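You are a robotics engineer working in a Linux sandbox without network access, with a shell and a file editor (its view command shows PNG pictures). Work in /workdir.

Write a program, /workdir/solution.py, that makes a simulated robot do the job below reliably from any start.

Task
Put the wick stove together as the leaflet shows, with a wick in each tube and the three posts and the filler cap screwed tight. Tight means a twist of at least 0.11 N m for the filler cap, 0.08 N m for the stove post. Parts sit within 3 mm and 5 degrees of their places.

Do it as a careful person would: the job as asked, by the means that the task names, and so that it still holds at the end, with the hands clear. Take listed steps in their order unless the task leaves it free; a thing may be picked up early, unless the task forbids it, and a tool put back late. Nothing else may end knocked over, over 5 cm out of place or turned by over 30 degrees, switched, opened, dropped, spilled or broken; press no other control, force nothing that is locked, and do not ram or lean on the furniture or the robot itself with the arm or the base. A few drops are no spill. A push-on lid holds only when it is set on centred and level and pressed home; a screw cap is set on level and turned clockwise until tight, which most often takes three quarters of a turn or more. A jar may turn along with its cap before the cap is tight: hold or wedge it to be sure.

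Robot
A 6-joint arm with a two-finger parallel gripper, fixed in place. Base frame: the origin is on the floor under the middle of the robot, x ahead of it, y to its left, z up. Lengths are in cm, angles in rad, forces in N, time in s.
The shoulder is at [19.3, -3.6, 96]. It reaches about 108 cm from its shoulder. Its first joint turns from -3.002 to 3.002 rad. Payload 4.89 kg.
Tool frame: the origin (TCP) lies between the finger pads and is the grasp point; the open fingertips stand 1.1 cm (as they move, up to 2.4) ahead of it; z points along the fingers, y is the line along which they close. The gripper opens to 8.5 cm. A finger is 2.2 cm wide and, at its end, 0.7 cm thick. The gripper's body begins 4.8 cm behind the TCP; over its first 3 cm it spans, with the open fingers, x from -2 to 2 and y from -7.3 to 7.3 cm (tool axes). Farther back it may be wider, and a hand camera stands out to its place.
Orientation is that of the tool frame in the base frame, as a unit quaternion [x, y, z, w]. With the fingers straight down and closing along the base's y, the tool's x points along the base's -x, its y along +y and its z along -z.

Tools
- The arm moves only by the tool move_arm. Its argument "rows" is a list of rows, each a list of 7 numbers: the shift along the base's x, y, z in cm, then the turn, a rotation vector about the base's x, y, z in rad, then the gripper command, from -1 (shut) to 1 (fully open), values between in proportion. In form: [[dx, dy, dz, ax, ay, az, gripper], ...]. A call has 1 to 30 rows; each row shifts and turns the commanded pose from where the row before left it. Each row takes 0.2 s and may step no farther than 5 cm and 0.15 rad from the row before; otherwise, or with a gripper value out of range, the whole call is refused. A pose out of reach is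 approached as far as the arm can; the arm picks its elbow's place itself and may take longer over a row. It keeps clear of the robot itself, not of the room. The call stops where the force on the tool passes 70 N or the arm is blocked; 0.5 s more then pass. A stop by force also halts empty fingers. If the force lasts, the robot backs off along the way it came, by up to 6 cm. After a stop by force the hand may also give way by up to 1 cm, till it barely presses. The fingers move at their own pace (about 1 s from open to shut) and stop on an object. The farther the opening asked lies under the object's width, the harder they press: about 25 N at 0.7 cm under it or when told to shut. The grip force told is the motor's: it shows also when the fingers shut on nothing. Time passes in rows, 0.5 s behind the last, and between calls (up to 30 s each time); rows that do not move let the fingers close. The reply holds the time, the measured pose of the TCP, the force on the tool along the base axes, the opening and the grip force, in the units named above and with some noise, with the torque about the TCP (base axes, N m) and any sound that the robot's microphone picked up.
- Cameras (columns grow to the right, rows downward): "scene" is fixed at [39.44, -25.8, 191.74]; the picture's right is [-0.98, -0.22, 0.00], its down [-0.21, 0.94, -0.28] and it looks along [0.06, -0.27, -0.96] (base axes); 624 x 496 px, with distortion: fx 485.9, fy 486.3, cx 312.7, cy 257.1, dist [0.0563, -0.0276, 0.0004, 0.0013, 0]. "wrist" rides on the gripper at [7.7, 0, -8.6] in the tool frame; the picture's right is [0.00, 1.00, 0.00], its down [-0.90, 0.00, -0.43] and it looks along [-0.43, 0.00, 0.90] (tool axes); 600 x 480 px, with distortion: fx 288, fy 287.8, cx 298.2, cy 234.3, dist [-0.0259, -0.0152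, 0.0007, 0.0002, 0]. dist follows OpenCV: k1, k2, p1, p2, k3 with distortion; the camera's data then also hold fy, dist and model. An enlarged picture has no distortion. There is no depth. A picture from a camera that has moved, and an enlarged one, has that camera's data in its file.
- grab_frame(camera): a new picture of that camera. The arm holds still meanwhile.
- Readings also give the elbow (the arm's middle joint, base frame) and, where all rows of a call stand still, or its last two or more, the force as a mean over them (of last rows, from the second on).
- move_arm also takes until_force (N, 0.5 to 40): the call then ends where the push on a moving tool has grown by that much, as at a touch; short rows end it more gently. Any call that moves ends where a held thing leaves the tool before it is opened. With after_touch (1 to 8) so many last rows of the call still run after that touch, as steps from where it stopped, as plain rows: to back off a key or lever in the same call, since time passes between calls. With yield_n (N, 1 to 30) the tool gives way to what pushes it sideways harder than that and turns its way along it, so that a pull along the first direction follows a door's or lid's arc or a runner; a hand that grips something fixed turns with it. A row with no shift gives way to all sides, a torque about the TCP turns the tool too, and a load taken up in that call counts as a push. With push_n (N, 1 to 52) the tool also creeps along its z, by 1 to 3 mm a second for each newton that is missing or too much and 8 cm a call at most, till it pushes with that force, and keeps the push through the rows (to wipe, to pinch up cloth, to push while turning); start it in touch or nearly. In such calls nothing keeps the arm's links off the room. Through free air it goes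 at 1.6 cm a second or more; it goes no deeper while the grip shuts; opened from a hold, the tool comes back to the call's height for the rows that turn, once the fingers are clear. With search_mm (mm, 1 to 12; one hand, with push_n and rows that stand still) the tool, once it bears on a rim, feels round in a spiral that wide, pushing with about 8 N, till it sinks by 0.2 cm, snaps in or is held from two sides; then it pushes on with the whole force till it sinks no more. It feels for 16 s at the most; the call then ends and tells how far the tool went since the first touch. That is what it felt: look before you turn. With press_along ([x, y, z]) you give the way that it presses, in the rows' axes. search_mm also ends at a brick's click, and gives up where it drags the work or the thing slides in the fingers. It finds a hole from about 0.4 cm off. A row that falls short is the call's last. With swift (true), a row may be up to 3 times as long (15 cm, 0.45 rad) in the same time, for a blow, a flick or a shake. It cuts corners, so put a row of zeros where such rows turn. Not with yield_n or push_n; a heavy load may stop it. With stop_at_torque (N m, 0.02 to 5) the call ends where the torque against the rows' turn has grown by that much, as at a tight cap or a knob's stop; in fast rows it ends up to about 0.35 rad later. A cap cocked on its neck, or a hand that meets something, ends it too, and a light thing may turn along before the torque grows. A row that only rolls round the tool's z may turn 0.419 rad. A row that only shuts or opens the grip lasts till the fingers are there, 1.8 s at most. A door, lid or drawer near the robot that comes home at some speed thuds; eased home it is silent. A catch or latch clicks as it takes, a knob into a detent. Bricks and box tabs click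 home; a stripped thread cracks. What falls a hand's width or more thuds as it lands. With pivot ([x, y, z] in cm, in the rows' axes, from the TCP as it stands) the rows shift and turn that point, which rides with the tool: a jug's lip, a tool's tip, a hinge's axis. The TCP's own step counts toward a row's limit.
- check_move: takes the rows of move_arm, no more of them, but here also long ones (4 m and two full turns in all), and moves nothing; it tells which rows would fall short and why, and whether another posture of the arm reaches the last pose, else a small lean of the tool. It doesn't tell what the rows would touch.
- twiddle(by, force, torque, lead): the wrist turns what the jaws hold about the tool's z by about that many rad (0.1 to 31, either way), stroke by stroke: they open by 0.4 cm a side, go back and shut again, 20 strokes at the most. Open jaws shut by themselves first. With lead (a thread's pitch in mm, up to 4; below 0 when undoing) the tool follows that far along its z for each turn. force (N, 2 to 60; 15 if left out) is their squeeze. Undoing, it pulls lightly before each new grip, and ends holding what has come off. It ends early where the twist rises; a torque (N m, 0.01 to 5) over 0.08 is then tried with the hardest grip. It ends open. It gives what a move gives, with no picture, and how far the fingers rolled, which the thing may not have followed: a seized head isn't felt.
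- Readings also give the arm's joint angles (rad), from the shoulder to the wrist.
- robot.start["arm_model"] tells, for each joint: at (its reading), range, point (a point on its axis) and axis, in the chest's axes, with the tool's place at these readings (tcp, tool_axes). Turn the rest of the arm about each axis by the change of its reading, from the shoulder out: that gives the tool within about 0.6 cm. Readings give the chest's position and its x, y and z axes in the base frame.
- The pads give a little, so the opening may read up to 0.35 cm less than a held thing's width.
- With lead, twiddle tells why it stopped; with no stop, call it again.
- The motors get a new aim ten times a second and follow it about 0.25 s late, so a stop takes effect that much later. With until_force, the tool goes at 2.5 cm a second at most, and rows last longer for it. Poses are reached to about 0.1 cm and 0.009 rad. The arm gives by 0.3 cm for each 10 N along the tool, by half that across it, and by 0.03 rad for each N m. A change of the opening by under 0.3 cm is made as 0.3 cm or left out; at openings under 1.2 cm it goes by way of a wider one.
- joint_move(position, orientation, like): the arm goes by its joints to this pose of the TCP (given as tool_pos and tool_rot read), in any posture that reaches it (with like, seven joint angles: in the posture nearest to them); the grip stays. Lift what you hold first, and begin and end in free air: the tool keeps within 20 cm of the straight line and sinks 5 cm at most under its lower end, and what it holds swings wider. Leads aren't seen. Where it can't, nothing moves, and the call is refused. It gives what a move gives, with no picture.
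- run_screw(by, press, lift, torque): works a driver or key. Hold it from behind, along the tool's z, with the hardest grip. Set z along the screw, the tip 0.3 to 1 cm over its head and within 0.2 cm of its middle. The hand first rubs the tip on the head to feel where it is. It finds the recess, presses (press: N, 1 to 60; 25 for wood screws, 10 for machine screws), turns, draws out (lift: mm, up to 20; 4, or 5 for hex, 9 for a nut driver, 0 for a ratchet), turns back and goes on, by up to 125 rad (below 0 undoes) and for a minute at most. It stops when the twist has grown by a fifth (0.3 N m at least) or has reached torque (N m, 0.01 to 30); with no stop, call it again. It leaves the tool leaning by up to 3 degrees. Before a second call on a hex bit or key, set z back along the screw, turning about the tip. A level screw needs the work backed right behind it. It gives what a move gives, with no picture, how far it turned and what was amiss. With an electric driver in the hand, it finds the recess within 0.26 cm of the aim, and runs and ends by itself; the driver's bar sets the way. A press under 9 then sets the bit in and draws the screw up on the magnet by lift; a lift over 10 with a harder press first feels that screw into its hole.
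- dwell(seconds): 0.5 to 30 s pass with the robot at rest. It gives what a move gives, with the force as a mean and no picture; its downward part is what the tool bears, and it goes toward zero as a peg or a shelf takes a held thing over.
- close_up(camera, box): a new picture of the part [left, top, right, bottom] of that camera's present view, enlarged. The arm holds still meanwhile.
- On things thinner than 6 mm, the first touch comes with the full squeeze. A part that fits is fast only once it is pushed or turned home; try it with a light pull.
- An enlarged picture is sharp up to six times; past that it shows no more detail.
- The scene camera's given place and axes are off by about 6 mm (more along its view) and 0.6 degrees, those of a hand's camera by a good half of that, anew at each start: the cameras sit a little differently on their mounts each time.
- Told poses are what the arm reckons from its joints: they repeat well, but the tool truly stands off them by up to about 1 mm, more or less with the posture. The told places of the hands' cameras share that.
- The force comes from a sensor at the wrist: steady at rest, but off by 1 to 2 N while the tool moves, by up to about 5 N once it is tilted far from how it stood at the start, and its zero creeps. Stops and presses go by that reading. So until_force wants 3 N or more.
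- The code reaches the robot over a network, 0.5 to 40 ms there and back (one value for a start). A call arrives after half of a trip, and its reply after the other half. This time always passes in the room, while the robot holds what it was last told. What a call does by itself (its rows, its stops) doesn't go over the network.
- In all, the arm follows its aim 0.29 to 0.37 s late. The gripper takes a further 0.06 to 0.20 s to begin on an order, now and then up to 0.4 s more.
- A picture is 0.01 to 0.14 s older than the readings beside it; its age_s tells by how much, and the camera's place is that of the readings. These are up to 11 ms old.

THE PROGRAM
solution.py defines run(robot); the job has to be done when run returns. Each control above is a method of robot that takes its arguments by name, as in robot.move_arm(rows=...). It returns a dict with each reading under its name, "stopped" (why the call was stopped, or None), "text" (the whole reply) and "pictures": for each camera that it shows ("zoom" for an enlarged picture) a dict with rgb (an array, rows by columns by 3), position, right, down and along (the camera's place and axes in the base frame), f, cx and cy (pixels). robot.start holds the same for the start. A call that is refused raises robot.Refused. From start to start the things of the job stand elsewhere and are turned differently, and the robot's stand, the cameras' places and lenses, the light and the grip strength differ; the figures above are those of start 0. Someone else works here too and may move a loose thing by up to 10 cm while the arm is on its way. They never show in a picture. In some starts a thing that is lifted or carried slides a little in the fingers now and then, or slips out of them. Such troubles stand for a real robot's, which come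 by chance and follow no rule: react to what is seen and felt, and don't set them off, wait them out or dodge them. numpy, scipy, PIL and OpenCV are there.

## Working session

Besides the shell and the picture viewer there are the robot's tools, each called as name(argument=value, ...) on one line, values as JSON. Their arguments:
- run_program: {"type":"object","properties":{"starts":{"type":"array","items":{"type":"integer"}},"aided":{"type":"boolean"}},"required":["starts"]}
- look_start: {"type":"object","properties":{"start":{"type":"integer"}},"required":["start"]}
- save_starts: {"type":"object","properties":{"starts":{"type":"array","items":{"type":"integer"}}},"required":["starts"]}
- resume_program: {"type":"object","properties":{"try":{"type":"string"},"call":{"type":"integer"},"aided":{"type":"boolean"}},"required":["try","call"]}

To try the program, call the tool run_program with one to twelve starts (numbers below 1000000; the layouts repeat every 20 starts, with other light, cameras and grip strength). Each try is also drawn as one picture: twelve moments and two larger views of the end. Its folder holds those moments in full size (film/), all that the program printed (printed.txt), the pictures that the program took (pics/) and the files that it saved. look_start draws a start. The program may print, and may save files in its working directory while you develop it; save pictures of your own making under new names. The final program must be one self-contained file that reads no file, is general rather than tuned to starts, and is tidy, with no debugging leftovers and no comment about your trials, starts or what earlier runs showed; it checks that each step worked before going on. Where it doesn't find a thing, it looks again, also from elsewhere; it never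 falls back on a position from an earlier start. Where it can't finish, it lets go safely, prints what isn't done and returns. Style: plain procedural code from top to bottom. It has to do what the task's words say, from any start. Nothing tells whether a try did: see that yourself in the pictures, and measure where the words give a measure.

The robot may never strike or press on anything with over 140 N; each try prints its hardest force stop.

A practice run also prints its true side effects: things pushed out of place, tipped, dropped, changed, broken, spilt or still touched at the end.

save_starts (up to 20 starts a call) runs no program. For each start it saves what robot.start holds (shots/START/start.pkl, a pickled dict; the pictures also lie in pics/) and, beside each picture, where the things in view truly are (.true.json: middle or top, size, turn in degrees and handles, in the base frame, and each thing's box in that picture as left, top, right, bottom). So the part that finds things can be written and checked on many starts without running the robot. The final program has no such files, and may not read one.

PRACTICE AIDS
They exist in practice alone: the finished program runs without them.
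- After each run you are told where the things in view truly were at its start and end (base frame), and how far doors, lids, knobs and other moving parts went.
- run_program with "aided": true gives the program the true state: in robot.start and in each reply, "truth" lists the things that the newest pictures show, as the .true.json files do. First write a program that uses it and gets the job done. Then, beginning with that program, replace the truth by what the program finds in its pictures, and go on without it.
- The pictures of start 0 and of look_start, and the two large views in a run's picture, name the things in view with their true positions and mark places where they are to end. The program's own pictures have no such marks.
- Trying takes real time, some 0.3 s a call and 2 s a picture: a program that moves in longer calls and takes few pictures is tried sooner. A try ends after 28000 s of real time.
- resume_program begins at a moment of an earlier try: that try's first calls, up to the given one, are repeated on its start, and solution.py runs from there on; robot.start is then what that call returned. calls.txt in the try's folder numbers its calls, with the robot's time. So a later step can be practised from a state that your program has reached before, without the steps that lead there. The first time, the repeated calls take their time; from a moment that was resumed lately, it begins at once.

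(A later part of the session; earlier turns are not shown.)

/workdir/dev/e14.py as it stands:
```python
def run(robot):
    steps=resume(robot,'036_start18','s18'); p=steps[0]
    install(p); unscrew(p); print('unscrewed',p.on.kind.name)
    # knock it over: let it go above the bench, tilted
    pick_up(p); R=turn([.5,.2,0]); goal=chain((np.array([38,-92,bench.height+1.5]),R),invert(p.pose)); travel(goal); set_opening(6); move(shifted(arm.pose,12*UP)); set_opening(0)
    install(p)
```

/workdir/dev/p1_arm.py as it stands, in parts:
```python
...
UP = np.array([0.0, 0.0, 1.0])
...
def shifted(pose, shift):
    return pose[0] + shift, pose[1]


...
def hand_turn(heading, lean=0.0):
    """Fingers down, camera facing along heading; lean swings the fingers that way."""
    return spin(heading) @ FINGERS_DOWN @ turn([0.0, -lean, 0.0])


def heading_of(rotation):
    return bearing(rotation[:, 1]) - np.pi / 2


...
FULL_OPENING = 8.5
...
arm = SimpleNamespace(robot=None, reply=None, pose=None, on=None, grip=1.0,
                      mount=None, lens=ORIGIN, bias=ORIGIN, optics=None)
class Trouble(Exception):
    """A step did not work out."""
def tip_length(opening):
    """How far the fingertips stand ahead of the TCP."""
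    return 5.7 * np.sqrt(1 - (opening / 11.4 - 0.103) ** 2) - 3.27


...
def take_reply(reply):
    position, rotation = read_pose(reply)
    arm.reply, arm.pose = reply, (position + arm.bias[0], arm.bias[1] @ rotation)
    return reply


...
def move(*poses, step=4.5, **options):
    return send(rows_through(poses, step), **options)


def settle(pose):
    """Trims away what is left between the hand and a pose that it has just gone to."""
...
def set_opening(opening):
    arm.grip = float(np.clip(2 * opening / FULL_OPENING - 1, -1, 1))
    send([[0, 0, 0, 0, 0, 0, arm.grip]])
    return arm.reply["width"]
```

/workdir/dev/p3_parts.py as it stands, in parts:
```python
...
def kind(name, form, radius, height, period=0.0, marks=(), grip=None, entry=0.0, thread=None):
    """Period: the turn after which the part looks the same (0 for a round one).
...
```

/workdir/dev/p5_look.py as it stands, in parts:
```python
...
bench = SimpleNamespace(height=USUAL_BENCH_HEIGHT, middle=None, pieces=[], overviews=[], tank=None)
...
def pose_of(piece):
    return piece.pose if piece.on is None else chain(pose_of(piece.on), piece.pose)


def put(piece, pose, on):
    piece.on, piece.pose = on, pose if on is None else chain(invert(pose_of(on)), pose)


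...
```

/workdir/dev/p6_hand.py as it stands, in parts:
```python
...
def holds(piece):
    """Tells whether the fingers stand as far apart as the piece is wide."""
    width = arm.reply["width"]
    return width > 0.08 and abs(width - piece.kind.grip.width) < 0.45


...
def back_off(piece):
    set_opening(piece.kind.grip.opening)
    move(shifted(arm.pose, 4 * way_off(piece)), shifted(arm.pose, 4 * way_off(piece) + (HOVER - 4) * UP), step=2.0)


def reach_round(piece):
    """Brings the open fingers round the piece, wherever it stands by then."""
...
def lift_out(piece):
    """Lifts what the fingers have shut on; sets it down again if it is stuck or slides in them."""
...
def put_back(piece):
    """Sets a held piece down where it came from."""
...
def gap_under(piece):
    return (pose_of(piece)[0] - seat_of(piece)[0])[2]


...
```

```bash
cd /workdir; cat dev/p6_hand.py
```

```text
# ---------------------------------------------------------------- getting about

HOVER = 7.0


def within_reach(pose, height):
    """The pose at that height, drawn in toward the robot as far as its reach asks."""
    place = np.array([*pose[0][:2], height])
    inward = -ray(bearing(place - BASE_AXIS))
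    for pull in range(40):
        if reachable((place + pull * inward, pose[1])):
            return place + pull * inward, pose[1]
    return place, pose[1]


def travel(goal):
    """Goes up, over whatever stands on the way, and down to the goal."""
    height = bench.height + 30
    for piece in riders(arm):
        path = np.linspace(pose_of(piece)[0], chain(goal, piece.pose)[0], 20)
        tops = [bounds(other, 0)[:, 2].max() for other in others(piece)
                if flat_distance(path, pose_of(other)[0]).min() < other.kind.radius + piece.kind.radius + 8]
        corners = carry(invert(arm.pose), bounds(piece, 0))
        hang = -min((corners @ end[1][2]).min() for end in (arm.pose, goal))
        height = max(tops + [bench.height + 11]) + 3.5 + hang
    rise, fall = ([within_reach(end, z) for z in np.arange(height, end[0][2] + 0.5, -4.0)]
                  for end in (arm.pose, goal))
    for leg in (rise[::-1], fall[:1], fall[1:] + [goal]):
        if leg and move(*leg):
            raise Trouble("the arm met something on its way")
    if np.linalg.norm(arm.pose[0] - goal[0]) > 1.0:
        move(goal)


def hand_points(hand, opening):
    """Points on the fingers, palm, camera and wrist, and the room that each takes up."""
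    half, tip = opening / 2, tip_length(opening)
    corners = [(1.1, half + 0.7, tip), (1.1, half + 1.3, tip - 0.7), (1.1, half + 1.3, tip - 2.2),
               (1.6, half + 2.2, tip - 3.8), (2, half + 3.4, -4.8), (2, half + 3.4, -7.8), (3, 3, -5.5), (4, 4, -11)]
    points = [(a * x, b * y, z) for x, y, z in corners for a in (-1, 0, 1) for b in (-1, 1)]
    points += [(x, y, z) for x in (-5.6, 6.5, 10.2) for y in (-2, 0, 2) for z in (-8.3, -13)]
    outer, inner, side = wrist_points(hand)
    housings = [outer, inner, inner - 0.5 * SIDE_OFFSET * side, inner - SIDE_OFFSET * side]
    return np.vstack([carry(hand, points), housings]), np.r_[np.zeros(len(points)), [7.0] * len(housings)]


def crowding(hands, opening, piece, room):
    """For each pose of the hand: a cost for having less than that room, and for being over things."""
    points = np.array([hand_points(hand, opening)[0] for hand in hands])
    gaps = points[..., 2] - bench.height + room
    for other in others(piece):
        gaps = np.minimum(gaps, distances(carry(invert(pose_of(other)), points), other.kind.form.solids))
    gaps = (gaps - hand_points(hands[0], opening)[1]).min(1)
    rims = np.vstack([carry(pose_of(other), other.kind.form.edges[::4, :3]) for other in others(piece)])
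    rims = rims[flat_distance(rims, hands[0][0]) < 28]
    local = np.array([carry(invert(hand), rims) for hand in hands])
    gaps = np.minimum(gaps, distances(local, hand_solids(opening) + body_solids(opening)).min(1, initial=room))
    bare = np.max([sample(view.bare, project(view, points)) for view in bench.overviews], axis=0)
    return 9 * np.clip(1 - gaps / room, 0, 1) ** 2 + 8 * (1 - bare).mean(1)


def clear_lift(piece):
    """How far above its seat a piece is clear of all that is on the tank."""
    return bounds(bench.tank, 0)[:, 2].max() - seat_of(piece)[0][2] + 2.0


def reachable_turns(piece, hold, spare):
    """The like positions of its seat at which the hand can set a piece down, with that hold on it."""
    turns, lift = [], clear_lift(piece) * UP
    for angle in np.arange(0, 2 * np.pi - 0.01, piece.kind.period or np.pi / 12):
        seat = (piece.seat[0], spin(angle) @ piece.seat[1])
        hand = chain(chain(bench.tank.pose, seat), invert(hold))
        if reachable(hand, spare) and reachable(shifted(hand, lift), spare):
            turns.append((seat, hand))
    return turns


# ---------------------------------------------------------------- picking up


def grasps_on(piece):
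    """The ways to take a piece, as poses of the hand, each with its lean."""
    its_kind, grip = piece.kind, piece.kind.grip
    height = grip.tips + 0.8 * (its_kind in SLEEVES and piece.on is bench.tank)
    depth = min(its_kind.height - height, 2.7)
    if its_kind is RING:
        ways = [(fin - side * np.pi / 2, side) for fin in FINS for side in (-1, 1)]
    else:
        ways = [(k * np.pi / 12, side) for k in range(24) for side in ((-1, 1) if grip.aside else (0,))]
    for heading, side in ways:
        for lean in np.arange(0, 0.85, 0.1):
            rotation = hand_turn(heading, lean)
            tips = side * grip.aside * rotation[:, 1] + (height + 1.1 * np.sin(lean)) * UP
            tips, rotation = chain(pose_of(piece), (tips + depth / 2 * np.tan(lean) * ray(heading), rotation))
            tips[2] = max(tips[2], bench.height + 0.12 + 1.1 * abs(rotation[2, 0]))
            slant = np.arccos(min(-rotation[2, 2], 1))
            if abs(rotation[2, 1]) < 0.15 and slant < 0.9:
                yield (tips - tip_length(grip.width) * rotation[:, 2], rotation), max(lean, slant)


def plan_grasp(piece):
    """Of the grasps that reach both the piece and its seat, the one with most room and least lean."""
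    hands, costs = [], []
    for hand, lean in grasps_on(piece):
        if reachable(hand) and reachable(shifted(hand, HOVER * UP)):
            blocked = sum(flat_distance(hand[0], other[0]) < 2.5
                          and np.linalg.norm(turn_between(hand[1], other[1])) < 0.4 for other in piece.blocked)
            hands.append(hand)
            costs.append(4 * lean + 0.3 * abs(roll_of(hand) - 0.2) ** 2 + 4 * blocked)
    if hands:
        for index in np.argsort(costs + crowding(hands, piece.kind.grip.opening, piece, 1.5)):
            if reachable_turns(piece, chain(invert(hands[index]), pose_of(piece)), 1.5):
                return hands[index]
    raise Trouble(f"the {piece.kind.name} is out of reach")


def pad_point(piece):
    """The middle of the patch by which the piece is held."""
    return carry(arm.pose, (tip_length(piece.kind.grip.width) - 0.7) * UP)


def holds(piece):
    """Tells whether the fingers stand as far apart as the piece is wide."""
    width = arm.reply["width"]
    return width > 0.08 and abs(width - piece.kind.grip.width) < 0.45


def check_hold(piece, fresh=False):
    """Measures how the piece sits in the fingers, and tells how far it has slid along its axis.

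    Just after the grip its depth in them is known; later it is likeliest to slide along them.
    """
    view, axes, pivot = look(bounds(piece, 1.2)), arm.pose[1], pad_point(piece)
    pose, spreads = pose_of(piece), (0.1, 0.03, 0.015) if fresh else (0.025, 0.02, 0.06)
    form, spreads = prepare([view], piece, pose[0]), (*spreads, 0.01, 0.02, 0.02)
    found, quality = refine([view], form, pose, spreads, axes, 6.0, pivot)
    angles = np.arange(-0.4, 0.41, 0.02)[:, None]
    for swings, across in (([np.eye(3)], 0.05), (turn(angles * axes[:, 1]), 0.6), (turn(angles * UP / 2), 0.6)):
        if quality < 0.7 and holds(piece):
            poses = [(pivot + swing @ (pose[0] - pivot), swing @ pose[1]) for swing in swings]
            shifts = grid(0.1, across * axes[:, 0], 0.1 * axes[:, 1], 1.1 * UP) - 0.7 * UP
            slid = refine([view], form, sweep([view], form, poses, shifts, 0.1), spreads, axes, 6.0, pivot)
            if slid[1] > quality + 0.1:
                found, quality = slid
    if quality < 0.5 or not holds(piece):
        raise Trouble(f"the {piece.kind.name} has slipped in the fingers")
    put(piece, found, arm)
    return carry(invert(found), pivot)[2] - carry(invert(pose), pivot)[2]


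def way_off(piece):
    """The direction in which the open fingers come clear of a piece."""
    return pose_of(piece)[1][:, 2] if piece.kind in SLEEVES else UP


def back_off(piece):
    set_opening(piece.kind.grip.opening)
    move(shifted(arm.pose, 4 * way_off(piece)), shifted(arm.pose, 4 * way_off(piece) + (HOVER - 4) * UP), step=2.0)


def reach_round(piece):
    """Brings the open fingers round the piece, wherever it stands by then."""
    stand = piece.on or piece
    for _ in range(6):
        if not is_known(stand):
            search(stand)
        grasp, before = plan_grasp(piece), pose_of(piece)
        arm.grip = 2 * piece.kind.grip.opening / FULL_OPENING - 1
        travel(shifted(grasp, 4 * way_off(piece) + (HOVER - 4) * UP))
        if not sight(stand) or flat_distance(before[0], pose_of(piece)[0]) > 2.0:
            continue
        grasp = chain(pose_of(piece), chain(invert(before), grasp))
        move(shifted(grasp, 4 * way_off(piece)))
        if not move(grasp, step=0.5, until_force=6):
            return settle(grasp)
        piece.blocked.append(grasp)
        back_off(piece)
    raise Trouble(f"the fingers cannot get round the {piece.kind.name}")


def lift_out(piece):
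    """Lifts what the fingers have shut on; sets it down again if it is stuck or slides in them."""
    start, stand, pose = arm.pose, piece.on, pose_of(piece)
    if stand is not bench.tank:
        piece.home = (stand, piece.pose)
    put(piece, pose, arm)
    piece.pose[0][1] = np.sign(piece.pose[0][1]) * piece.kind.grip.aside
    stuck = move(shifted(start, 4 * UP), step=0.5, until_force=8) and arm.pose[0][2] < start[0][2] + 1.5
    if not stuck and check_hold(piece, fresh=True) < 0.4:
        return True
    move(start, step=0.25, until_force=4)
    put(piece, pose, stand)
    return False


def pick_up(piece):
    for _ in range(4):
        reach_round(piece)
        set_opening(0)
        if holds(piece) and lift_out(piece):
            return
        back_off(piece)
    raise Trouble(f"the {piece.kind.name} could not be picked up")


def put_back(piece):
    """Sets a held piece down where it came from."""
    stand, pose = piece.home
    hand = chain(chain(pose_of(stand), pose) if stand else pose, invert(piece.pose))
    travel(shifted(hand, HOVER * UP))
    move(shifted(hand, 3.5 * UP))
    move(shifted(hand, -0.3 * UP), step=0.2, until_force=4)
    piece.on, piece.pose = piece.home
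    back_off(piece)


def recover(piece):
    """Looks for a piece that has fallen: in its slot, at its seat, and on the bench round about."""
    last, piece.fell, arm.grip = pose_of(piece)[0], True, 1.0
    for piece.on, piece.pose in (piece.home, (bench.tank, piece.seat)):
        if piece.on and is_known(piece) and flat_distance(pose_of(piece)[0], last) < 4:
            top = carry(pose_of(piece), piece.kind.height * UP)
            travel(within_reach(viewpoint(top, 22, 0.2), top[2] + 12))
            view = look(bounds(piece, 1.2))
            pose, quality = refine([view], prepare([view], piece, top), pose_of(piece), (0.1, 0.1, 0.2) + (0.03,) * 3)
            if quality > 0.6:
                return put(piece, pose, piece.on)
    piece.on = piece.pose = None
    for roll in (0.2, 1.6, -1.3):
        travel(within_reach(viewpoint(np.array([*last[:2], bench.height]), 40, roll), bench.height + 32))
        if identify(piece, [look()], last, 25):
            return
    search(piece)


# ---------------------------------------------------------------- setting down


def seat_of(piece):
    return chain(bench.tank.pose, piece.seat)


def hand_for(piece, lift=0.0):
    """The pose of the hand that has the piece that far above its seat."""
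    return shifted(chain(seat_of(piece), invert(piece.pose)), lift * UP)


def gap_under(piece):
    return (pose_of(piece)[0] - seat_of(piece)[0])[2]


def choose_turn(piece):
    """Turns the seat to the one of its like positions that suits the hand and its camera best."""
    turns = reachable_turns(piece, piece.pose, 0.8)
    if not turns:
        raise Trouble(f"the seat of the {piece.kind.name} is out of reach")
    seats, hands = zip(*turns)
    foot, solids = carry(piece.seat, hoop(piece.kind.radius, 2.0)[:, :3]), loaded_form(bench.tank, True).solids
    costs = [0.3 * abs(roll_of(hand) - 0.2) ** 2
             + 5 * hidden(foot, carry(invert(bench.tank.pose), carry(hand, arm.mount[0])), solids).mean()
             for hand in hands]
    piece.seat = seats[np.argmin(costs + crowding(hands, piece.kind.grip.width + 0.8, piece, 0.6))]


def track_tank(around=None):
    """Measures the tank by what is fast on it; tells whether it stands about where it stood."""
    tank = bench.tank
    view = look(bounds(tank, 0) if around is None else around)
    for exact in (True, False):
        form = prepare([view], tank, tank.pose[0], exact)
        pose, quality = refine([view], form, tank.pose, (0.1, 0.1, 0.02, 0, 0, 0.005), reach=7.0)
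        if quality > 0.48 and len(outline(view, form, pose)[0]) > 40:
            if exact or flat_distance(pose[0], tank.pose[0]) > 0.2:
                tank.pose = pose
            return True
    return False


def measure_tank():
    """Looks at the whole tank from above, past whatever the hand holds, and finds it anew if need be."""
    tank = bench.tank
    for roll in (0.2, 1.5, -1.2):
        if not is_known(tank):
            search(tank)
        rotation = hand_turn(arm_heading(tank.pose[0]) + roll)
        travel(within_reach((tank.pose[0] - 5.5 * rotation[:, 0], rotation), bench.height + 39))
        if sight(tank):
            return
    raise Trouble("the tank could not be measured")


def line_up(piece, lift):
    """Brings the piece to hang that far above its seat; fails if the tank is not where it was."""
    for _ in range(3):
        move(hand_for(piece, lift), step=1.5)
        check_hold(piece)
        around = carry(seat_of(piece), hoop(piece.kind.radius + 4, 1)[:, :3])
        if not track_tank(around if piece.kind is WICK else None):
            return False
        if np.linalg.norm(hand_for(piece, lift)[0] - arm.pose[0]) < 0.2:
            break
    return True


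def bring(piece):
    """Carries the piece over its seat, clear of the stove."""
    for attempt in range(4):
        if attempt or not is_known(bench.tank):
            measure_tank()
        choose_turn(piece)
        travel(hand_for(piece, clear_lift(piece)))
        if line_up(piece, clear_lift(piece)):
            return
    raise Trouble("the tank could not be measured")


def sink(piece, attempt):
    """Lowers the piece straight down till it bears; later attempts aim a little to one side."""
    aside, entry = 0.15 * (attempt > 1) * ray(attempt * 2 * np.pi / 3), piece.kind.entry
    move(shifted(hand_for(piece, entry + 0.3), aside), step=0.5)
    for _ in range(2):
        move(shifted(hand_for(piece, -0.3), aside), step=0.1 if entry < 2 else 0.15, until_force=4)
        if gap_under(piece) < 0.2:
            break


def slip_in(piece, attempt):
    """Sets a sleeve inside a rim: dips one edge in, draws that against the rim, and levels it."""
    middle, rotation = seat_of(piece)
    side = ray(bearing(arm.pose[0] - middle) + (0, 0.8, -0.8, 0.4, -0.4)[attempt])
    back, beyond = (0.3, 0.45) if piece.kind is JACKET else (0.12, 0.3)

    def hand(tilt, out, edge):
        place = middle + out * side + (edge + tilt * piece.kind.radius) * UP
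        return chain((place, turn(tilt * np.cross(UP, side)) @ rotation), invert(piece.pose))

    move(hand(0.08, -back, piece.kind.entry + 0.4), step=0.5)
    move(hand(0.08, -back, 0.2), step=0.1, until_force=4)
    move(hand(0.08, beyond, 0.2), step=0.1, until_force=5)
    move(*[hand(tilt, beyond, 0.2) for tilt in np.linspace(0.07, 0, 8)], until_force=4)
    move(hand(0, beyond / 2, -0.3), step=0.1, until_force=4)
    if gap_under(piece) < 0.2:
        move(hand(0, 0, 0.1), step=0.1)


def lower(piece):
    """Lowers the piece into its seat, or onto the start of its thread."""
    entry = piece.kind.entry
    for attempt in range(5):
        if not line_up(piece, entry + 0.7):
            raise Trouble("the tank has moved")
        (slip_in if piece.kind in SLEEVES else sink)(piece, attempt)
        if gap_under(piece) < (entry - 0.3 if piece.kind.thread else 0.22) and track_tank():
            return
        move(shifted(arm.pose, (entry + 0.7 - gap_under(piece)) * UP), step=0.3)
    raise Trouble(f"the {piece.kind.name} does not go into its place")


def let_go(piece):
    """Opens the fingers just enough; one that is inside a sleeve has little room."""
    put(piece, pose_of(piece), bench.tank)
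    if piece.kind in SLEEVES:
        set_opening(0.75)
        move(shifted(arm.pose, 0.12 * ray(bearing(arm.pose[0] - pose_of(piece)[0]))))
    else:
        set_opening(piece.kind.grip.width + 0.8)


def sits_right(piece):
    """Withdraws from a piece that has been let go, and tells whether it is in its seat."""
    tank, seat, snug, left = bench.tank, piece.seat, piece.kind in SNUG, piece.pose
    move(shifted(arm.pose, 4 * UP), step=1.0)
    above = shifted(arm.pose, 4 * UP)
    for rise in (0.0, 5.0):
        piece.pose = seat
        move(shifted(above, rise * UP))
        if not track_tank():
            measure_tank()
            travel(shifted(above, rise * UP))
        view, fits = look(bounds(piece, 1.0)), []
        form = prepare([view], piece, pose_of(piece)[0])
        for start in (seat, (seat[0] + (left[0] - seat[0]) * UP, seat[1]) if snug else left):
            pose, spreads = chain(tank.pose, start), (0.1, 0.1, 0.1, 0.02, 0.02, 0.01)
            if snug:
                pose = refine([view], form, pose, (0, 0, 0.2, 0, 0, 0))[0]
                spreads = (0.02, 0.02, 0, 0.01, 0.01, 0)
            fits.append(refine([view], form, pose, spreads))
        pose, quality = max(fits, key=lambda fit: fit[1])
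        put(piece, pose, tank)
        if quality > 0.55 and np.linalg.norm(piece.pose[0] - seat[0]) < 0.3 and tilt_of(pose) < 0.035:
            if snug:
                piece.pose = seat
            return True
    return False


# ---------------------------------------------------------------- screwing


def twist(piece, way, torque):
    """Stands the hand upright round a piece on its thread, turns it till it stops, and tells how far."""
    thread, rolled = piece.kind.thread, 0.0
    piece.pose = shifted(piece.seat, gap_under(piece) * UP)
    height = thread.tips + tip_length(piece.kind.grip.width)
    upright = (pose_of(piece)[0] + height * UP, hand_turn(heading_of(arm.pose[1])))
    if move(upright, step=0.3, until_force=6):
        raise Trouble(f"the fingers cannot get round the {piece.kind.name}")
    settle(upright)
    for _ in range(4):
        reply = take_reply(arm.robot.twiddle(by=20.0 * way, force=20, torque=torque, lead=thread.lead * way))
        rolled += abs(reply["fingers rolled"])
        arm.grip = 2 * reply["width"] / FULL_OPENING - 1
        if reply["stopped"]:
            break
    return rolled


def screw_tight(piece):
    """Tells whether the twist was reached, and not before the thread had taken."""
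    rolled = twist(piece, 1, piece.kind.thread.torque)
    return "torque asked for" in (arm.reply["stopped"] or "") and rolled > np.pi


def unscrew(piece):
    """Takes a piece off its thread again, and puts it back where it came from."""
    reach_round(piece)
    twist(piece, -1, 0.3)
    set_opening(0)
    drop = piece.kind.thread.tips + tip_length(piece.kind.grip.width)
    put(piece, (arm.pose[0] - drop * UP, pose_of(piece)[1]), bench.tank)
    if not holds(piece) or not lift_out(piece):
        back_off(piece)
        raise Trouble(f"the {piece.kind.name} does not come off its thread")
    put_back(piece)
```

```bash
cd /workdir; cat dev/p7_steps.py dev/dbg.py dev/build.sh dev/e0.py dev/sm.py
```

```text
# ---------------------------------------------------------------- the job


def lay_out():
    """Makes the pieces, and gives those to be fitted in the leaflet's order."""
    bench.tank = add_piece(TANK)
    cap, spreader, jacket, ring, plate, middle, narrow, wick_block, post_block = (
        add_piece(k) for k in (CAP, SPREADER, JACKET, RING, PLATE, MIDDLE, NARROW, WICK_BLOCK, POST_BLOCK))
    wicks = [add_piece(WICK, wick_block, (slot, np.eye(3))) for slot in WICK_SLOTS]
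    posts = [add_piece(POST, post_block, (slot, np.eye(3))) for slot in POST_SLOTS]
    floor = (BOSS_TOP + PLATE_FLOOR) * UP
    steps = [(cap, NECK + WASHER_TOP * UP),
             (plate, BOSS_TOP * UP),
             *[(wick, tube + TANK_TOP * UP) for wick, tube in zip(wicks, TUBES)],
             (narrow, floor),
             (spreader, floor + (NARROW.height - SPREADER.entry) * UP),
             (middle, floor),
             (jacket, floor),
             *[(post, stud + WASHER_TOP * UP) for post, stud in zip(posts, STUDS)],
             (ring, (WASHER_TOP + SHOULDER) * UP)]
    for piece, place in steps:
        piece.seat = (place, spin(bearing(TUBES[0])) if piece is plate else np.eye(3))
    return [piece for piece, _ in steps]


def wake(robot):
    arm.robot, arm.optics = robot, make_view(robot.start["pictures"]["wrist"])
    take_reply(robot.start)
    arm.mount = chain(invert(arm.pose), arm.optics.told)


def install(piece):
    """Fetches a piece and fits it, over again if it doesn't end up right."""
    for attempt in range(5):
        try:
            if piece.on is arm and holds(piece):
                put_back(piece)
            elif piece.on is arm:
                recover(piece)
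                if piece.on is bench.tank and not piece.kind.thread and sits_right(piece):
                    return
            if attempt:
                measure_tank()
            if piece.on is bench.tank and piece.kind.thread:
                unscrew(piece)
            pick_up(piece)
            bring(piece)
            lower(piece)
            let_go(piece)
            tight = not piece.kind.thread or screw_tight(piece)
            if sits_right(piece) and tight:
                return
            raise Trouble(f"the {piece.kind.name} does not sit right")
        except Trouble as trouble:
            reason = trouble
    raise reason


def withdraw():
    """Sets down what the hand still holds, and lifts it clear of the work."""
    for piece in riders(arm):
        if holds(piece):
            put_back(piece)
    move(shifted(arm.pose, 4 * UP), within_reach(arm.pose, max(bench.height + 42, arm.pose[0][2] + 4)))


def run(robot):
    left = lay_out()
    wake(robot)
    try:
        survey(robot)
        while left:
            install(left[0])
            left.pop(0)
    except (Trouble, robot.Refused) as trouble:
        print(f"Stopped: {trouble}. Not fitted: {', '.join(piece.kind.name for piece in left)}.")
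    try:
        withdraw()
    except (Trouble, robot.Refused) as trouble:
        print(f"The hand is not clear: {trouble}.")


# ======== development harness
import pickle,os,time,sys,traceback
np.set_printoptions(suppress=True,precision=3,linewidth=200)
D=SimpleNamespace(n=0,log=open('log.txt','w'),k=0,pics=True,t0=time.time(),last=None)
def note(*a):
    print(f'[{D.n}]',*a,file=D.log,flush=True)
class Proxy:
    def __init__(s,r): s.r=r; s.start=r.start; s.Refused=r.Refused
    def __getattr__(s,name):
        def f(**k):
            D.n+=1; r=getattr(s.r,name)(**k)
            if r.get('truth'): D.truth=r['truth']
            if name not in('grab_frame','close_up'):
                kk={a:b for a,b in k.items() if a!='rows'}
                if kk or r['stopped'] or 'heard' in r['text'] or 'sound' in r['text']:
                    t=r['text']; extra=[l for l in t.split('\n') if not l.startswith(('clock','tool_','ft_','wrist_','width','finger_','joint','elbow','chest'))]
                    note(' ',name,kk,len(k.get('rows',[])),'z %.2f'%r['tool_pos'][2],'F',r['ft_force'],'T',r['wrist_torque'],'w',r['width'],' '.join(extra)[:400])
            return r
        return f
def overlay(v,form,pose,label):
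    im=(v.rgb[...,::-1]*1.25).clip(0,255).astype(np.uint8).copy()
    P,_=outline(v,form,pose)
    if len(P):
        for u in project(v,carry(pose,P)): cv2.circle(im,tuple(int(x) for x in np.round(u*16)),14,(255,0,255),-1,cv2.LINE_AA,4)
    cv2.putText(im,label,(5,20),0,.65,(0,255,255),2); return im
_prepare=prepare
def prepare(views,piece,place,exact=False):
    D.last=piece; return _prepare(views,piece,place,exact)
_refine=refine
def refine(views,form,pose,spreads,axes=np.eye(3),reach=5.0,pivot=None):
    p,q=_refine(views,form,pose,spreads,axes,reach,pivot); who=sys._getframe(1).f_code.co_name; D.k+=1
    name=D.last.kind.name if D.last else ''
    note(f'  fit#{D.k} {who} {name} q={q:.2f} n={sum(len(outline(v,form,p)[0]) for v in views)}',p[0],'d',axes.T@(p[0]-pose[0]),axes.T@turn_between(pose[1],p[1]),'tilt %.3f'%tilt_of(p))
    if D.pics:
        os.makedirs('fits',exist_ok=True); cv2.imwrite(f'fits/{D.k:03d}.jpg',overlay(views[0],form,p,f'{D.k} [{D.n}] {who} {name} {q:.2f}'))
    return p,q
KINDS={k.name:k for k in (TANK,CAP,PLATE,WICK,NARROW,SPREADER,MIDDLE,JACKET,POST,RING,WICK_BLOCK,POST_BLOCK)}
def save_state(tag,extra=None):
    idx=lambda o:None if o is None else 'arm' if o is arm else [i for i,p in enumerate(bench.pieces) if p is o][0]
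    P=[{**vars(p),'kind':p.kind.name,'on':idx(p.on),'home':None} for p in bench.pieces]
    if not os.path.exists('over.pkl'): pickle.dump([SimpleNamespace(**{k:(np.zeros((480,600,1),bool) if k=='rgb' else x) for k,x in vars(v).items() if k in('rgb','pose','told','focal','centre','dist','bare')}) for v in bench.overviews],open('over.pkl','wb'))
    o=arm.optics; o=SimpleNamespace(rgb=np.zeros((480,600,1),bool),focal=o.focal,centre=o.centre,dist=o.dist,pose=o.pose)
    pickle.dump(dict(P=P,n=D.n,bench={k:v for k,v in vars(bench).items() if k not in('pieces','overviews','tank')},arm={**{k:v for k,v in vars(arm).items() if k not in('robot','optics','reply')},'optics':o,'reply':{k:v for k,v in arm.reply.items() if k!='pictures'}},extra=extra),open(f'state_{tag}.pkl','wb'))
    note('STATE',tag,'call',D.n,'t %.0f'%arm.reply['clock'],'real %.0f'%(time.time()-D.t0))
def load_state(robot,run_,tag):
    S=pickle.load(open(f'/workdir/runs/{run_}/state_{tag}.pkl','rb'))
    bench.overviews=pickle.load(open(f'/workdir/runs/{run_}/over.pkl','rb')); vars(bench).update(S['bench']); vars(arm).update(S['arm']); arm.robot=robot
    bench.pieces[:]=[SimpleNamespace(**{'blocked':[],'home':None,'fell':False,**p,'kind':KINDS[p['kind']]}) for p in S['P']]
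    for p in bench.pieces: p.on=None if p.on is None else arm if p.on=='arm' else bench.pieces[p.on]
    bench.tank=bench.pieces[0]; D.n=S['n']
    return S['extra']
def truth(name):
    look(); take_reply(arm.robot.dwell(seconds=.5))
    return [(t['centre'],t['foot_top_z'],t['tilt'],t['yaw']) for t in getattr(D,'truth',[]) if name in t['name']]

class Abort(Exception): pass
def of_kind(k): return [p for p in bench.pieces if p.kind is k]
_Trouble=Trouble
def _tinit(s,*a):
    Exception.__init__(s,*a); note('TROUBLE',*a); print(f'[{D.n}]',*a)
Trouble.__init__=_tinit
_install=install
def install(piece):
    i=[k for k,p in enumerate(bench.pieces) if p is piece][0]; save_state(f's{i}')
    note('STEP',i,piece.kind.name); _install(piece)
def wrapnote(name,f):
    g=globals()[name]
    def h(*a,**k):
        r=g(*a,**k); note(name.upper(),*f(r,*a)); return r
    globals()[name]=h
for nm in('sink','slip_in'): wrapnote(nm,lambda r,p,a:(p.kind.name,'attempt',a,'gap %.2f'%gap_under(p),'off',(pose_of(p)[0]-seat_of(p)[0])[:2]))
wrapnote('sits_right',lambda r,p:(p.kind.name,r,p.pose[0]-p.seat[0]))
wrapnote('screw_tight',lambda r,p,*a:(p.kind.name,r))
wrapnote('plan_grasp',lambda r,p:(p.kind.name,r[0],'lean %.2f roll %.2f'%(np.arccos(min(1,-r[1][2,2])),roll_of(r))))
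wrapnote('identify',lambda r,p,*a:(p.kind.name,r and (p.pose[0],round(tilt_of(p.pose),1))))
_run=run
def run(robot):
    robot=Proxy(robot)
    try: _run(robot)
    except Abort as e: print('ABORT',e); look(); robot.grab_frame(camera='scene')
    finally: note('END t %.0f'%arm.reply['clock'],'real %.0f'%(time.time()-D.t0))
def resume(robot,run_,tag):
    """goes on from the step saved as tag"""
    robot=Proxy(robot); steps=lay_out(); idx=[[k for k,p in enumerate(bench.pieces) if p is s][0] for s in steps]
    load_state(robot,run_,tag); first=idx.index(int(tag[1:]))
    for i,s in zip(idx,steps): bench.pieces[i].seat=s.seat
    return [bench.pieces[i] for i in idx[first:]]
#!/bin/bash
cd /workdir/dev; cat p1_arm.py p2_vision.py p3_parts.py p4_find.py p5_look.py p6_hand.py p7_steps.py > ../solution.py
[ -n "$1" ] && cat dbg.py "$@" >> ../solution.py
python3 -m pyflakes ../solution.py 2>/dev/null | head; python3 -m py_compile ../solution.py && wc -l ../solution.py
import sys,glob,re
import numpy as np
for d in sorted(glob.glob(f'/workdir/runs/{sys.argv[1]}*')):
    L=open(d+'/log.txt').read().split('\n'); print('==',d.split('/')[-1],[l for l in L if 'END' in l])
    tw=[];ins=[];low=[]
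    for l in L:
        n=l.split(']')[0][1:]
        if 'twiddle' in l: tw.append(re.search(r'rolled: (\S+)',l).group(1)[:5]+('T' if 'torque asked' in l else 'S' if 'stopped' in l else ''))
        m=re.search(r'(SINK|SLIP_IN) (.*) attempt (\d) gap (\S+)',l)
        if m and (m.group(3)!='0' or 'wick' not in l): ins.append(f"{m.group(2).split()[-1][:4]}{m.group(3)}:{m.group(4)}")
        m=re.search(r'fit#(\d+) (\S+) (.*) q=(\S+) n=(\d+) (\[.*?\]) d (\[.*?\]) (\[.*?\])',l)
        if m and m.group(2) in('check_hold','track_tank'):
            dd=np.array(m.group(7)[1:-1].split(),float); rr=np.array(m.group(8)[1:-1].split(),float)
            if float(m.group(4))<.55 or abs(dd).max()>.2 or abs(rr).max()>.03: low.append(f"[{n}]#{m.group(1)} {m.group(2)[:5]} {m.group(3)} q{m.group(4)} n{m.group(5)} d{np.round(dd,2)} r{np.round(rr,2)}")
        elif 'TROUBLE' in l or 'SITS_RIGHT' in l and 'False' in l or re.search('heard|sound|passed its limit|left the|blocked',l): low.append(l[:330] if 'move_arm' in l else l[:120])
        elif 'IDENTIFY' in l and int(n)>45 or 'PLAN_GRASP' in l and 'lean 0.00' not in l: low.append(l[:100])
    print(' twiddle',*tw); print(' ins',*ins)
    if len(sys.argv)>2: print('\n'.join('  '+x for x in low[:int(sys.argv[2])]))
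```

resume_program(try="036_start18", call=434)

```text
start 18: the program crashed; ended at 832 s after 45 calls; force stops 0; side effects: none; picture: runs/037_start18/film.png
truly, at the start (base frame, cm): stove tank middle [57.9, -58.6, 77.6], turned -132.0 degrees; burner plate middle [82.8, -52.3, 74.4], turned -137.0 degrees; stiff wick middle [67.9, -30.7, 76.3], turned -126.0 degrees; stiff wick middle [65.8, -33.6, 76.3], turned -126.0 degrees; stiff wick middle [63.7, -36.5, 76.3], turned -126.0 degrees; stiff wick middle [61.6, -39.5, 76.3], turned -126.0 degrees; stiff wick middle [71.0, -32.9, 76.3], turned -126.0 degrees; stiff wick middle [68.9, -35.8, 76.3], turned -126.0 degrees; stiff wick middle [66.8, -38.8, 76.3], turned -126.0 degrees; stiff wick middle [64.7, -41.7, 76.3], turned -126.0 degrees; narrow chimney middle [73.8, -24.8, 76.5], turned 67.0 degrees; middle chimney middle [46.4, -81.2, 77.4], turned -33.0 degrees; green jacket middle [33.4, -95.4, 78.3], turned -169.0 degrees; flame spreader middle [15.7, -84.5, 74.5], turned -157.0 degrees; pan ring middle [92.3, -30.8, 74.2], turned -135.0 degrees; filler cap middle [33.3, -63.0, 73.8], turned 96.0 degrees
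truly, at the end (base frame, cm): stove tank middle [57.8, -58.5, 77.6], turned -133.0 degrees; burner plate middle [58.0, -58.5, 82.4], turned -43.0 degrees; stiff wick middle [59.2, -55.0, 81.8], turned -162.0 degrees; narrow chimney middle [57.9, -58.4, 84.9], turned -53.0 degrees; middle chimney middle [57.9, -58.5, 85.8], turned -92.0 degrees; green jacket middle [58.0, -58.5, 86.7], turned 177.0 degrees; flame spreader middle [57.9, -58.4, 89.1], turned -35.0 degrees; pan ring middle [92.3, -30.8, 74.2], turned -135.0 degrees; filler cap middle [52.0, -53.0, 80.1], turned 122.0 degrees; stove post middle [36.6, -73.2, 80.9], turned -131.0 degrees; stove post middle [33.3, -76.9, 80.9], turned -131.0 degrees; stove post middle [50.0, -60.9, 87.0], turned 52.0 degrees; post block middle [33.3, -76.9, 74.4], turned -131.0 degrees; wick block middle [66.3, -36.2, 74.3], turned -126.0 degrees
[479] the post does not come off its thread
Traceback (most recent call last):
  File "solution.py", line 1535, in run
    install(p); unscrew(p); print('unscrewed',p.on.kind.name)
                ~~~~~~~^^^
  File "solution.py", line 1360, in unscrew
    raise Trouble(f"the {piece.kind.name} does not come off its thread")
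<run_path>.Trouble: the post does not come off its thread
```

```bash
cd /workdir; cut -c1-330 runs/037_start18/log.txt | tail -40
```

```text
[434] STATE s18 call 434 t 585 real 94
[434] STEP 18 post
[434] PLAN_GRASP post [ 29.791 -80.575  86.682] lean 0.00 roll -0.07
[438]   fit#1 fit_standing post block q=0.87 n=521 [ 33.417 -76.9    72.954] d [ 0.008 -0.066  0.   ] [ 0.     0.    -0.001] tilt 0.000
[440]   move_arm {'until_force': 6} 9 z 86.81 F [0.5, -0.1, 0.1] T [-0.01, 0.07, 0.03] w 3.0 
[442]   move_arm {'until_force': 8} 9 z 90.77 F [0.4, -0.3, -1.3] T [0.02, 0.05, 0.01] w 1.49 
[443]   fit#2 check_hold post q=0.81 n=118 [ 30.106 -80.626  77.424] d [ 0.03  -0.018  0.005] [0.    0.002 0.   ] tilt 0.002
[448]   fit#3 check_hold post q=0.85 n=118 [ 50.103 -61.015  93.925] d [0.004 0.014 0.014] [-0.001  0.001  0.   ] tilt 0.006
[449]   fit#4 track_tank tank q=0.84 n=225 [ 57.98  -58.495  72.946] d [-0.022 -0.063 -0.005] [0.    0.    0.001] tilt 0.000
[451]   fit#5 check_hold post q=0.81 n=118 [ 50.113 -60.874  81.159] d [ 0.001  0.007 -0.014] [-0.001  0.     0.   ] tilt 0.002
[452]   fit#6 track_tank tank q=0.87 n=127 [ 58.021 -58.499  72.944] d [ 0.042 -0.004 -0.002] [0.    0.    0.002] tilt 0.000
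[454]   move_arm {'until_force': 4} 18 z 92.95 F [0.2, 0.3, -0.4] T [-0.17, 0.05, 0.03] w 1.49 stopped in row 13: the force on the tool changed by as much as was asked; the commanded pose now lies on the row's line, as far along as the tool got
[455]   move_arm {'until_force': 4} 7 z 92.95 F [0.2, 0.6, 0.3] T [-0.14, 0.06, 0.03] w 1.49 stopped in row 4: the force on the tool changed by as much as was asked; the commanded pose now lies on the row's line, as far along as the tool got
[455] SINK post attempt 0 gap 0.35 off [ 0.032 -0.036]
[456]   fit#7 track_tank tank q=0.89 n=127 [ 58.015 -58.479  72.946] d [-0.006  0.02   0.002] [0.    0.    0.004] tilt 0.000
[458]   move_arm {'until_force': 6} 5 z 94.32 F [0.3, 0.2, -1.1] T [-0.04, 0.03, 0.0] w 2.27 
[459]   twiddle {'by': 20.0, 'force': 20, 'torque': 0.125, 'lead': 1.0} 0 z 94.07 F [0.4, -0.2, -0.7] T [0.02, 0.05, 0.0] w 2.35 mean force: [0.31, -0.03, -0.57] fingers rolled: 18.762 strokes: 8 stopped: the twist at the wrist rose to the torque asked for
[459] SCREW_TIGHT post True
[462]   fit#8 track_tank tank q=0.73 n=488 [ 57.944 -58.518  72.958] d [-0.071 -0.039  0.012] [ 0.     0.    -0.003] tilt 0.000
[463]   fit#9 sits_right post q=0.71 n=138 [ 50.11  -60.977  79.232] d [ 0.     0.    -0.026] [0. 0. 0.] tilt 0.000
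[463]   fit#10 sits_right post q=0.88 n=138 [ 50.12  -60.973  79.232] d [0.01  0.004 0.   ] [0.001 0.001 0.   ] tilt 0.001
[463]   fit#11 sits_right post q=0.72 n=138 [ 50.11  -60.977  79.238] d [ 0.     0.    -0.365] [0. 0. 0.] tilt 0.000
[463]   fit#12 sits_right post q=0.89 n=138 [ 50.12  -60.972  79.238] d [0.01  0.004 0.   ] [ 0.001  0.001 -0.   ] tilt 0.001
[463] SITS_RIGHT post True [0. 0. 0.]
[463] PLAN_GRASP post [ 50.11  -60.977  92.486] lean 0.00 roll 1.43
[467]   fit#13 fit_standing tank q=0.76 n=686 [ 57.963 -58.503  72.958] d [0.02  0.015 0.   ] [0.    0.    0.002] tilt 0.000
[469]   move_arm {'until_force': 6} 8 z 92.69 F [0.4, 0.6, -0.2] T [-0.1, 0.05, 0.02] w 2.97 
[471]   move_arm {'until_force': 6} 5 z 94.10 F [0.3, 0.0, -0.7] T [-0.01, 0.06, -0.01] w 2.97 
[473]   twiddle {'by': -20.0, 'force': 20, 'torque': 0.3, 'lead': -1.0} 0 z 94.33 F [0.4, 0.2, -0.4] T [-0.04, 0.05, -0.01] w 2.27 mean force: [0.45, 0.2, -0.36] fingers rolled: -13.788 strokes: 5
[474]   twiddle {'by': -20.0, 'force': 20, 'torque': 0.3, 'lead': -1.0} 0 z 94.41 F [0.6, 0.1, -0.6] T [-0.04, 0.06, -0.01] w 2.24 mean force: [0.38, 0.2, -0.47] fingers rolled: -6.754 strokes: 5 stopped: it turns too hard, or the strokes slip, at about 0.25 N m
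[476]   move_arm {'until_force': 8} 9 z 94.42 F [0.4, 0.5, 0.1] T [0.05, 0.11, -0.01] w 1.49 stopped in row 3: the force on the tool changed by as much as was asked; the commanded pose now lies on the row's line, as far along as the tool got
[477]   move_arm {'until_force': 4} 1 z 94.42 F [0.4, 0.5, -0.1] T [0.02, 0.09, -0.01] w 1.49 
[479] TROUBLE the post does not come off its thread
```

```bash
cd /workdir; tail -12 runs/037_start18/calls.txt | cut -c1-250; ls runs/037_start18; grep -n "twiddle" runs/036_start18/log.txt | cut -c1-300 | tail -4
```

```text
468 702.4 s move_arm
469 704.7 s move_arm
470 705.6 s move_arm
471 707.3 s move_arm
472 708.1 s move_arm
473 771.7 s twiddle
474 826.0 s twiddle
475 827.2 s move_arm
476 828.4 s move_arm
477 829.2 s move_arm
478 830.5 s move_arm
479 832.2 s move_arm
calls.txt
film
film.png
fits
log.txt
over.pkl
pics
printed.txt
solution.py
state_s18.pkl
61:[462]   twiddle {'by': 20.0, 'force': 20, 'torque': 0.125, 'lead': 1.0} 0 z 94.09 F [0.2, 0.0, -0.1] T [0.0, 0.03, -0.01] w 2.27 mean force: [0.29, -0.02, -0.4] fingers rolled: 18.85 strokes: 8 stopped: the twist at the wrist rose to the torque asked for
73:[478]   twiddle {'by': -26.0, 'force': 20, 'torque': 0.3, 'lead': -1.0} 0 z 94.30 F [0.1, 0.3, -0.5] T [-0.03, 0.02, -0.01] w 2.27 mean force: [0.11, 0.17, -0.46] fingers rolled: -13.788 strokes: 5
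```

```bash
cd /workdir; cat > dev/e15.py <<'E'
def run(robot):
    def show(t,r): print(t,r['tool_pos'],r['ft_force'],r['wrist_torque'],r['width'],r['stopped'],r.get('fingers rolled'))
    for i in range(4):
        r=robot.twiddle(by=-4.0,force=20,torque=.3,lead=-1.0); show('tw',r)
    r=robot.move_arm(rows=[[0,0,0,0,0,0,-1]]); show('shut',r)
    r=robot.move_arm(rows=[[0,0,.2,0,0,0,-1]]*8,until_force=12); show('up',r)
    r=robot.dwell(seconds=.5); show('dw',r)
E
cp dev/e15.py solution.py
```

```text
(no output)
```

resume_program(try="037_start18", call=473)

```text
start 18: the program ran to its end; ended at 875 s after 7 calls; force stops 0; side effects: stove post2 is still touched; picture: runs/038_start18/film.png
truly, at the start (base frame, cm): stove tank middle [57.9, -58.6, 77.6], turned -132.0 degrees; burner plate middle [82.8, -52.3, 74.4], turned -137.0 degrees; stiff wick middle [67.9, -30.7, 76.3], turned -126.0 degrees; stiff wick middle [65.8, -33.6, 76.3], turned -126.0 degrees; stiff wick middle [63.7, -36.5, 76.3], turned -126.0 degrees; stiff wick middle [61.6, -39.5, 76.3], turned -126.0 degrees; stiff wick middle [71.0, -32.9, 76.3], turned -126.0 degrees; stiff wick middle [68.9, -35.8, 76.3], turned -126.0 degrees; stiff wick middle [66.8, -38.8, 76.3], turned -126.0 degrees; stiff wick middle [64.7, -41.7, 76.3], turned -126.0 degrees; narrow chimney middle [73.8, -24.8, 76.5], turned 67.0 degrees; middle chimney middle [46.4, -81.2, 77.4], turned -33.0 degrees; green jacket middle [33.4, -95.4, 78.3], turned -169.0 degrees; flame spreader middle [15.7, -84.5, 74.5], turned -157.0 degrees; pan ring middle [92.3, -30.8, 74.2], turned -135.0 degrees; filler cap middle [33.3, -63.0, 73.8], turned 96.0 degrees
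truly, at the end (base frame, cm): stove tank middle [57.9, -58.5, 77.6], turned -132.0 degrees; burner plate middle [58.0, -58.5, 82.4], turned -43.0 degrees; stiff wick middle [56.3, -55.1, 81.8], turned -133.0 degrees; stiff wick middle [61.3, -59.8, 81.8], turned 64.0 degrees; narrow chimney middle [57.9, -58.5, 84.9], turned -52.0 degrees; middle chimney middle [57.9, -58.5, 85.8], turned -92.0 degrees; green jacket middle [58.0, -58.6, 86.7], turned 177.0 degrees; flame spreader middle [57.8, -58.5, 89.1], turned -35.0 degrees; pan ring middle [92.3, -30.8, 74.2], turned -135.0 degrees; filler cap middle [51.9, -53.1, 80.1], turned 122.0 degrees; stove post middle [36.6, -73.2, 80.9], turned -131.0 degrees; stove post middle [33.3, -76.9, 80.9], turned -131.0 degrees; stove post middle [50.1, -60.8, 89.1], turned -131.0 degrees; post block middle [33.3, -76.9, 74.4], turned -131.0 degrees; wick block middle [66.3, -36.2, 74.3], turned -126.0 degrees
tw [50.06, -60.96, 94.44] [0.2, 0.0, -0.3] [0.0, 0.01, 0.01] 2.24 None -3.997
tw [50.08, -60.89, 94.62] [0.6, 0.5, -0.2] [-0.08, 0.07, 0.01] 2.27 None -3.997
tw [50.2, -60.89, 94.63] [0.2, 0.2, -0.1] [-0.02, 0.04, 0.01] 2.35 None -3.997
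tw [50.18, -60.78, 95.17] [0.2, 0.2, -1.6] [-0.03, 0.06, -0.01] 1.49 it has come off its thread and is still held -3.683
shut [50.18, -60.78, 95.17] [0.4, 0.3, -1.5] [-0.04, 0.07, -0.01] 1.49 None None
up [50.15, -60.78, 96.75] [0.2, 0.4, -1.5] [-0.11, 0.03, 0.0] 1.49 None None
dw [50.15, -60.78, 96.74] [0.4, 0.3, -1.3] [-0.08, 0.07, 0.0] 1.49 None None
```

```bash
cd /workdir/dev; cat ed.py; python3 - <<'E'
s=open('p6_hand.py').read()
i=s.index('def twist(piece')
s=s[:i]+'''def stand_round(piece):
    """Stands the open hand upright round a piece that is on its thread."""
    piece.pose = shifted(piece.seat, gap_under(piece) * UP)
    height = piece.kind.thread.tips + tip_length(piece.kind.grip.width)
    upright = (pose_of(piece)[0] + height * UP, hand_turn(heading_of(arm.pose[1])))
    if move(upright, step=0.3, until_force=6):
        raise Trouble(f"the fingers cannot get round the {piece.kind.name}")
    settle(upright)


def twist(piece, angle, torque):
    """Turns a piece along its thread; tells why that stopped early, if it did."""
    lead = float(np.copysign(piece.kind.thread.lead, angle))
    reply = take_reply(arm.robot.twiddle(by=angle, force=20, torque=torque, lead=lead))
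    arm.grip = 2 * reply["width"] / FULL_OPENING - 1
    return reply["stopped"] or ""


def screw_tight(piece):
    """Tells whether the twist was reached, and not before the thread had taken."""
    stand_round(piece)
    for stretch in range(4):
        stop = twist(piece, 20.0, piece.kind.thread.torque)
        if stop:
            return "torque asked for" in stop and (stretch > 0 or arm.reply["fingers rolled"] > np.pi)
    return False


def unscrew(piece):
    """Takes a piece off its thread again, and puts it back where it came from."""
    reach_round(piece)
    stand_round(piece)
    if any("come off" in twist(piece, -4.0, 0.3) for _ in range(10)):
        set_opening(0)
        drop = piece.kind.thread.tips + tip_length(piece.kind.grip.width)
        put(piece, (arm.pose[0] - drop * UP, pose_of(piece)[1]), bench.tank)
        if holds(piece) and lift_out(piece):
            return put_back(piece)
    back_off(piece)
    raise Trouble(f"the {piece.kind.name} does not come off its thread")
'''
open('p6_hand.py','w').write(s)
E
./build.sh e14.py
```

```text
def sub(f,a,b):
    s=open(f).read(); assert s.count(a)==1,(f,s.count(a),a); open(f,'w').write(s.replace(a,b))
def fn(f,name,new):
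    """replace a top-level def"""
    import re
    s=open(f).read(); m=re.search(r'^def '+name+r'\(.*?(?=^\S|\Z)',s,re.S|re.M) 
    i=s.index('def '+name+'(') if s.startswith('def '+name+'(') else s.index('\ndef '+name+'(')+1
    m=re.compile(r'\n\n\n(?=\S)|\n*\Z').search(s,i)
    open(f,'w').write(s[:i]+new.strip('\n')+s[m.start():] if new.strip() else s[:i]+s[m.end():])
1541 ../solution.py
```

resume_program(try="036_start18", call=434)

```text
start 18: the program crashed; ended at 1173 s after 163 calls; force stops 1, the hardest at 193 N; side effects: stove post2 on the floor; picture: runs/039_start18/film.png
truly, at the start (base frame, cm): stove tank middle [57.9, -58.6, 77.6], turned -132.0 degrees; burner plate middle [82.8, -52.3, 74.4], turned -137.0 degrees; stiff wick middle [67.9, -30.7, 76.3], turned -126.0 degrees; stiff wick middle [65.8, -33.6, 76.3], turned -126.0 degrees; stiff wick middle [63.7, -36.5, 76.3], turned -126.0 degrees; stiff wick middle [61.6, -39.5, 76.3], turned -126.0 degrees; stiff wick middle [71.0, -32.9, 76.3], turned -126.0 degrees; stiff wick middle [68.9, -35.8, 76.3], turned -126.0 degrees; stiff wick middle [66.8, -38.8, 76.3], turned -126.0 degrees; stiff wick middle [64.7, -41.7, 76.3], turned -126.0 degrees; narrow chimney middle [73.8, -24.8, 76.5], turned 67.0 degrees; middle chimney middle [46.4, -81.2, 77.4], turned -33.0 degrees; green jacket middle [33.4, -95.4, 78.3], turned -169.0 degrees; flame spreader middle [15.7, -84.5, 74.5], turned -157.0 degrees; pan ring middle [92.3, -30.8, 74.2], turned -135.0 degrees; filler cap middle [33.3, -63.0, 73.8], turned 96.0 degrees
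truly, at the end (base frame, cm): stove tank middle [53.9, -56.9, 77.6], turned -129.0 degrees; burner plate middle [53.8, -56.9, 82.4], turned -38.0 degrees; stiff wick middle [52.2, -53.7, 81.8], turned -125.0 degrees; stiff wick middle [57.2, -55.1, 81.8], turned 21.0 degrees; stiff wick middle [55.8, -60.1, 81.8], turned 6.0 degrees; stiff wick middle [50.7, -58.7, 81.8], turned -143.0 degrees; stiff wick middle [55.0, -53.4, 81.8], turned -154.0 degrees; stiff wick middle [57.5, -57.9, 81.8], turned 66.0 degrees; stiff wick middle [52.9, -60.5, 81.8], turned -6.0 degrees; stiff wick middle [50.4, -55.9, 81.8], turned 125.0 degrees; narrow chimney middle [53.8, -56.9, 84.9], turned -50.0 degrees; middle chimney middle [53.6, -56.9, 85.8], turned -88.0 degrees; green jacket middle [53.6, -56.8, 86.7], turned -173.0 degrees; flame spreader middle [53.9, -56.9, 89.1], turned -31.0 degrees; pan ring middle [92.3, -30.8, 74.2], turned -135.0 degrees; filler cap middle [47.7, -51.9, 80.1], turned 126.0 degrees
unscrewed post block
[529] the arm met something on its way
[552] the tank could not be measured
[567] the tank could not be measured
[582] the tank could not be measured
[597] the tank could not be measured
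Traceback (most recent call last):
  File "solution.py", line 1541, in run
    install(p)
    ~~~~~~~^^^
  File "solution.py", line 1513, in install
    note('STEP',i,piece.kind.name); _install(piece)
                                    ~~~~~~~~^^^^^^^
  File "solution.py", line 1422, in install
    raise reason
  File "solution.py", line 1409, in install
    measure_tank()
    ~~~~~~~~~~~~^^
  File "solution.py", line 1216, in measure_tank
    raise Trouble("the tank could not be measured")
<run_path>.Trouble: the tank could not be measured
```

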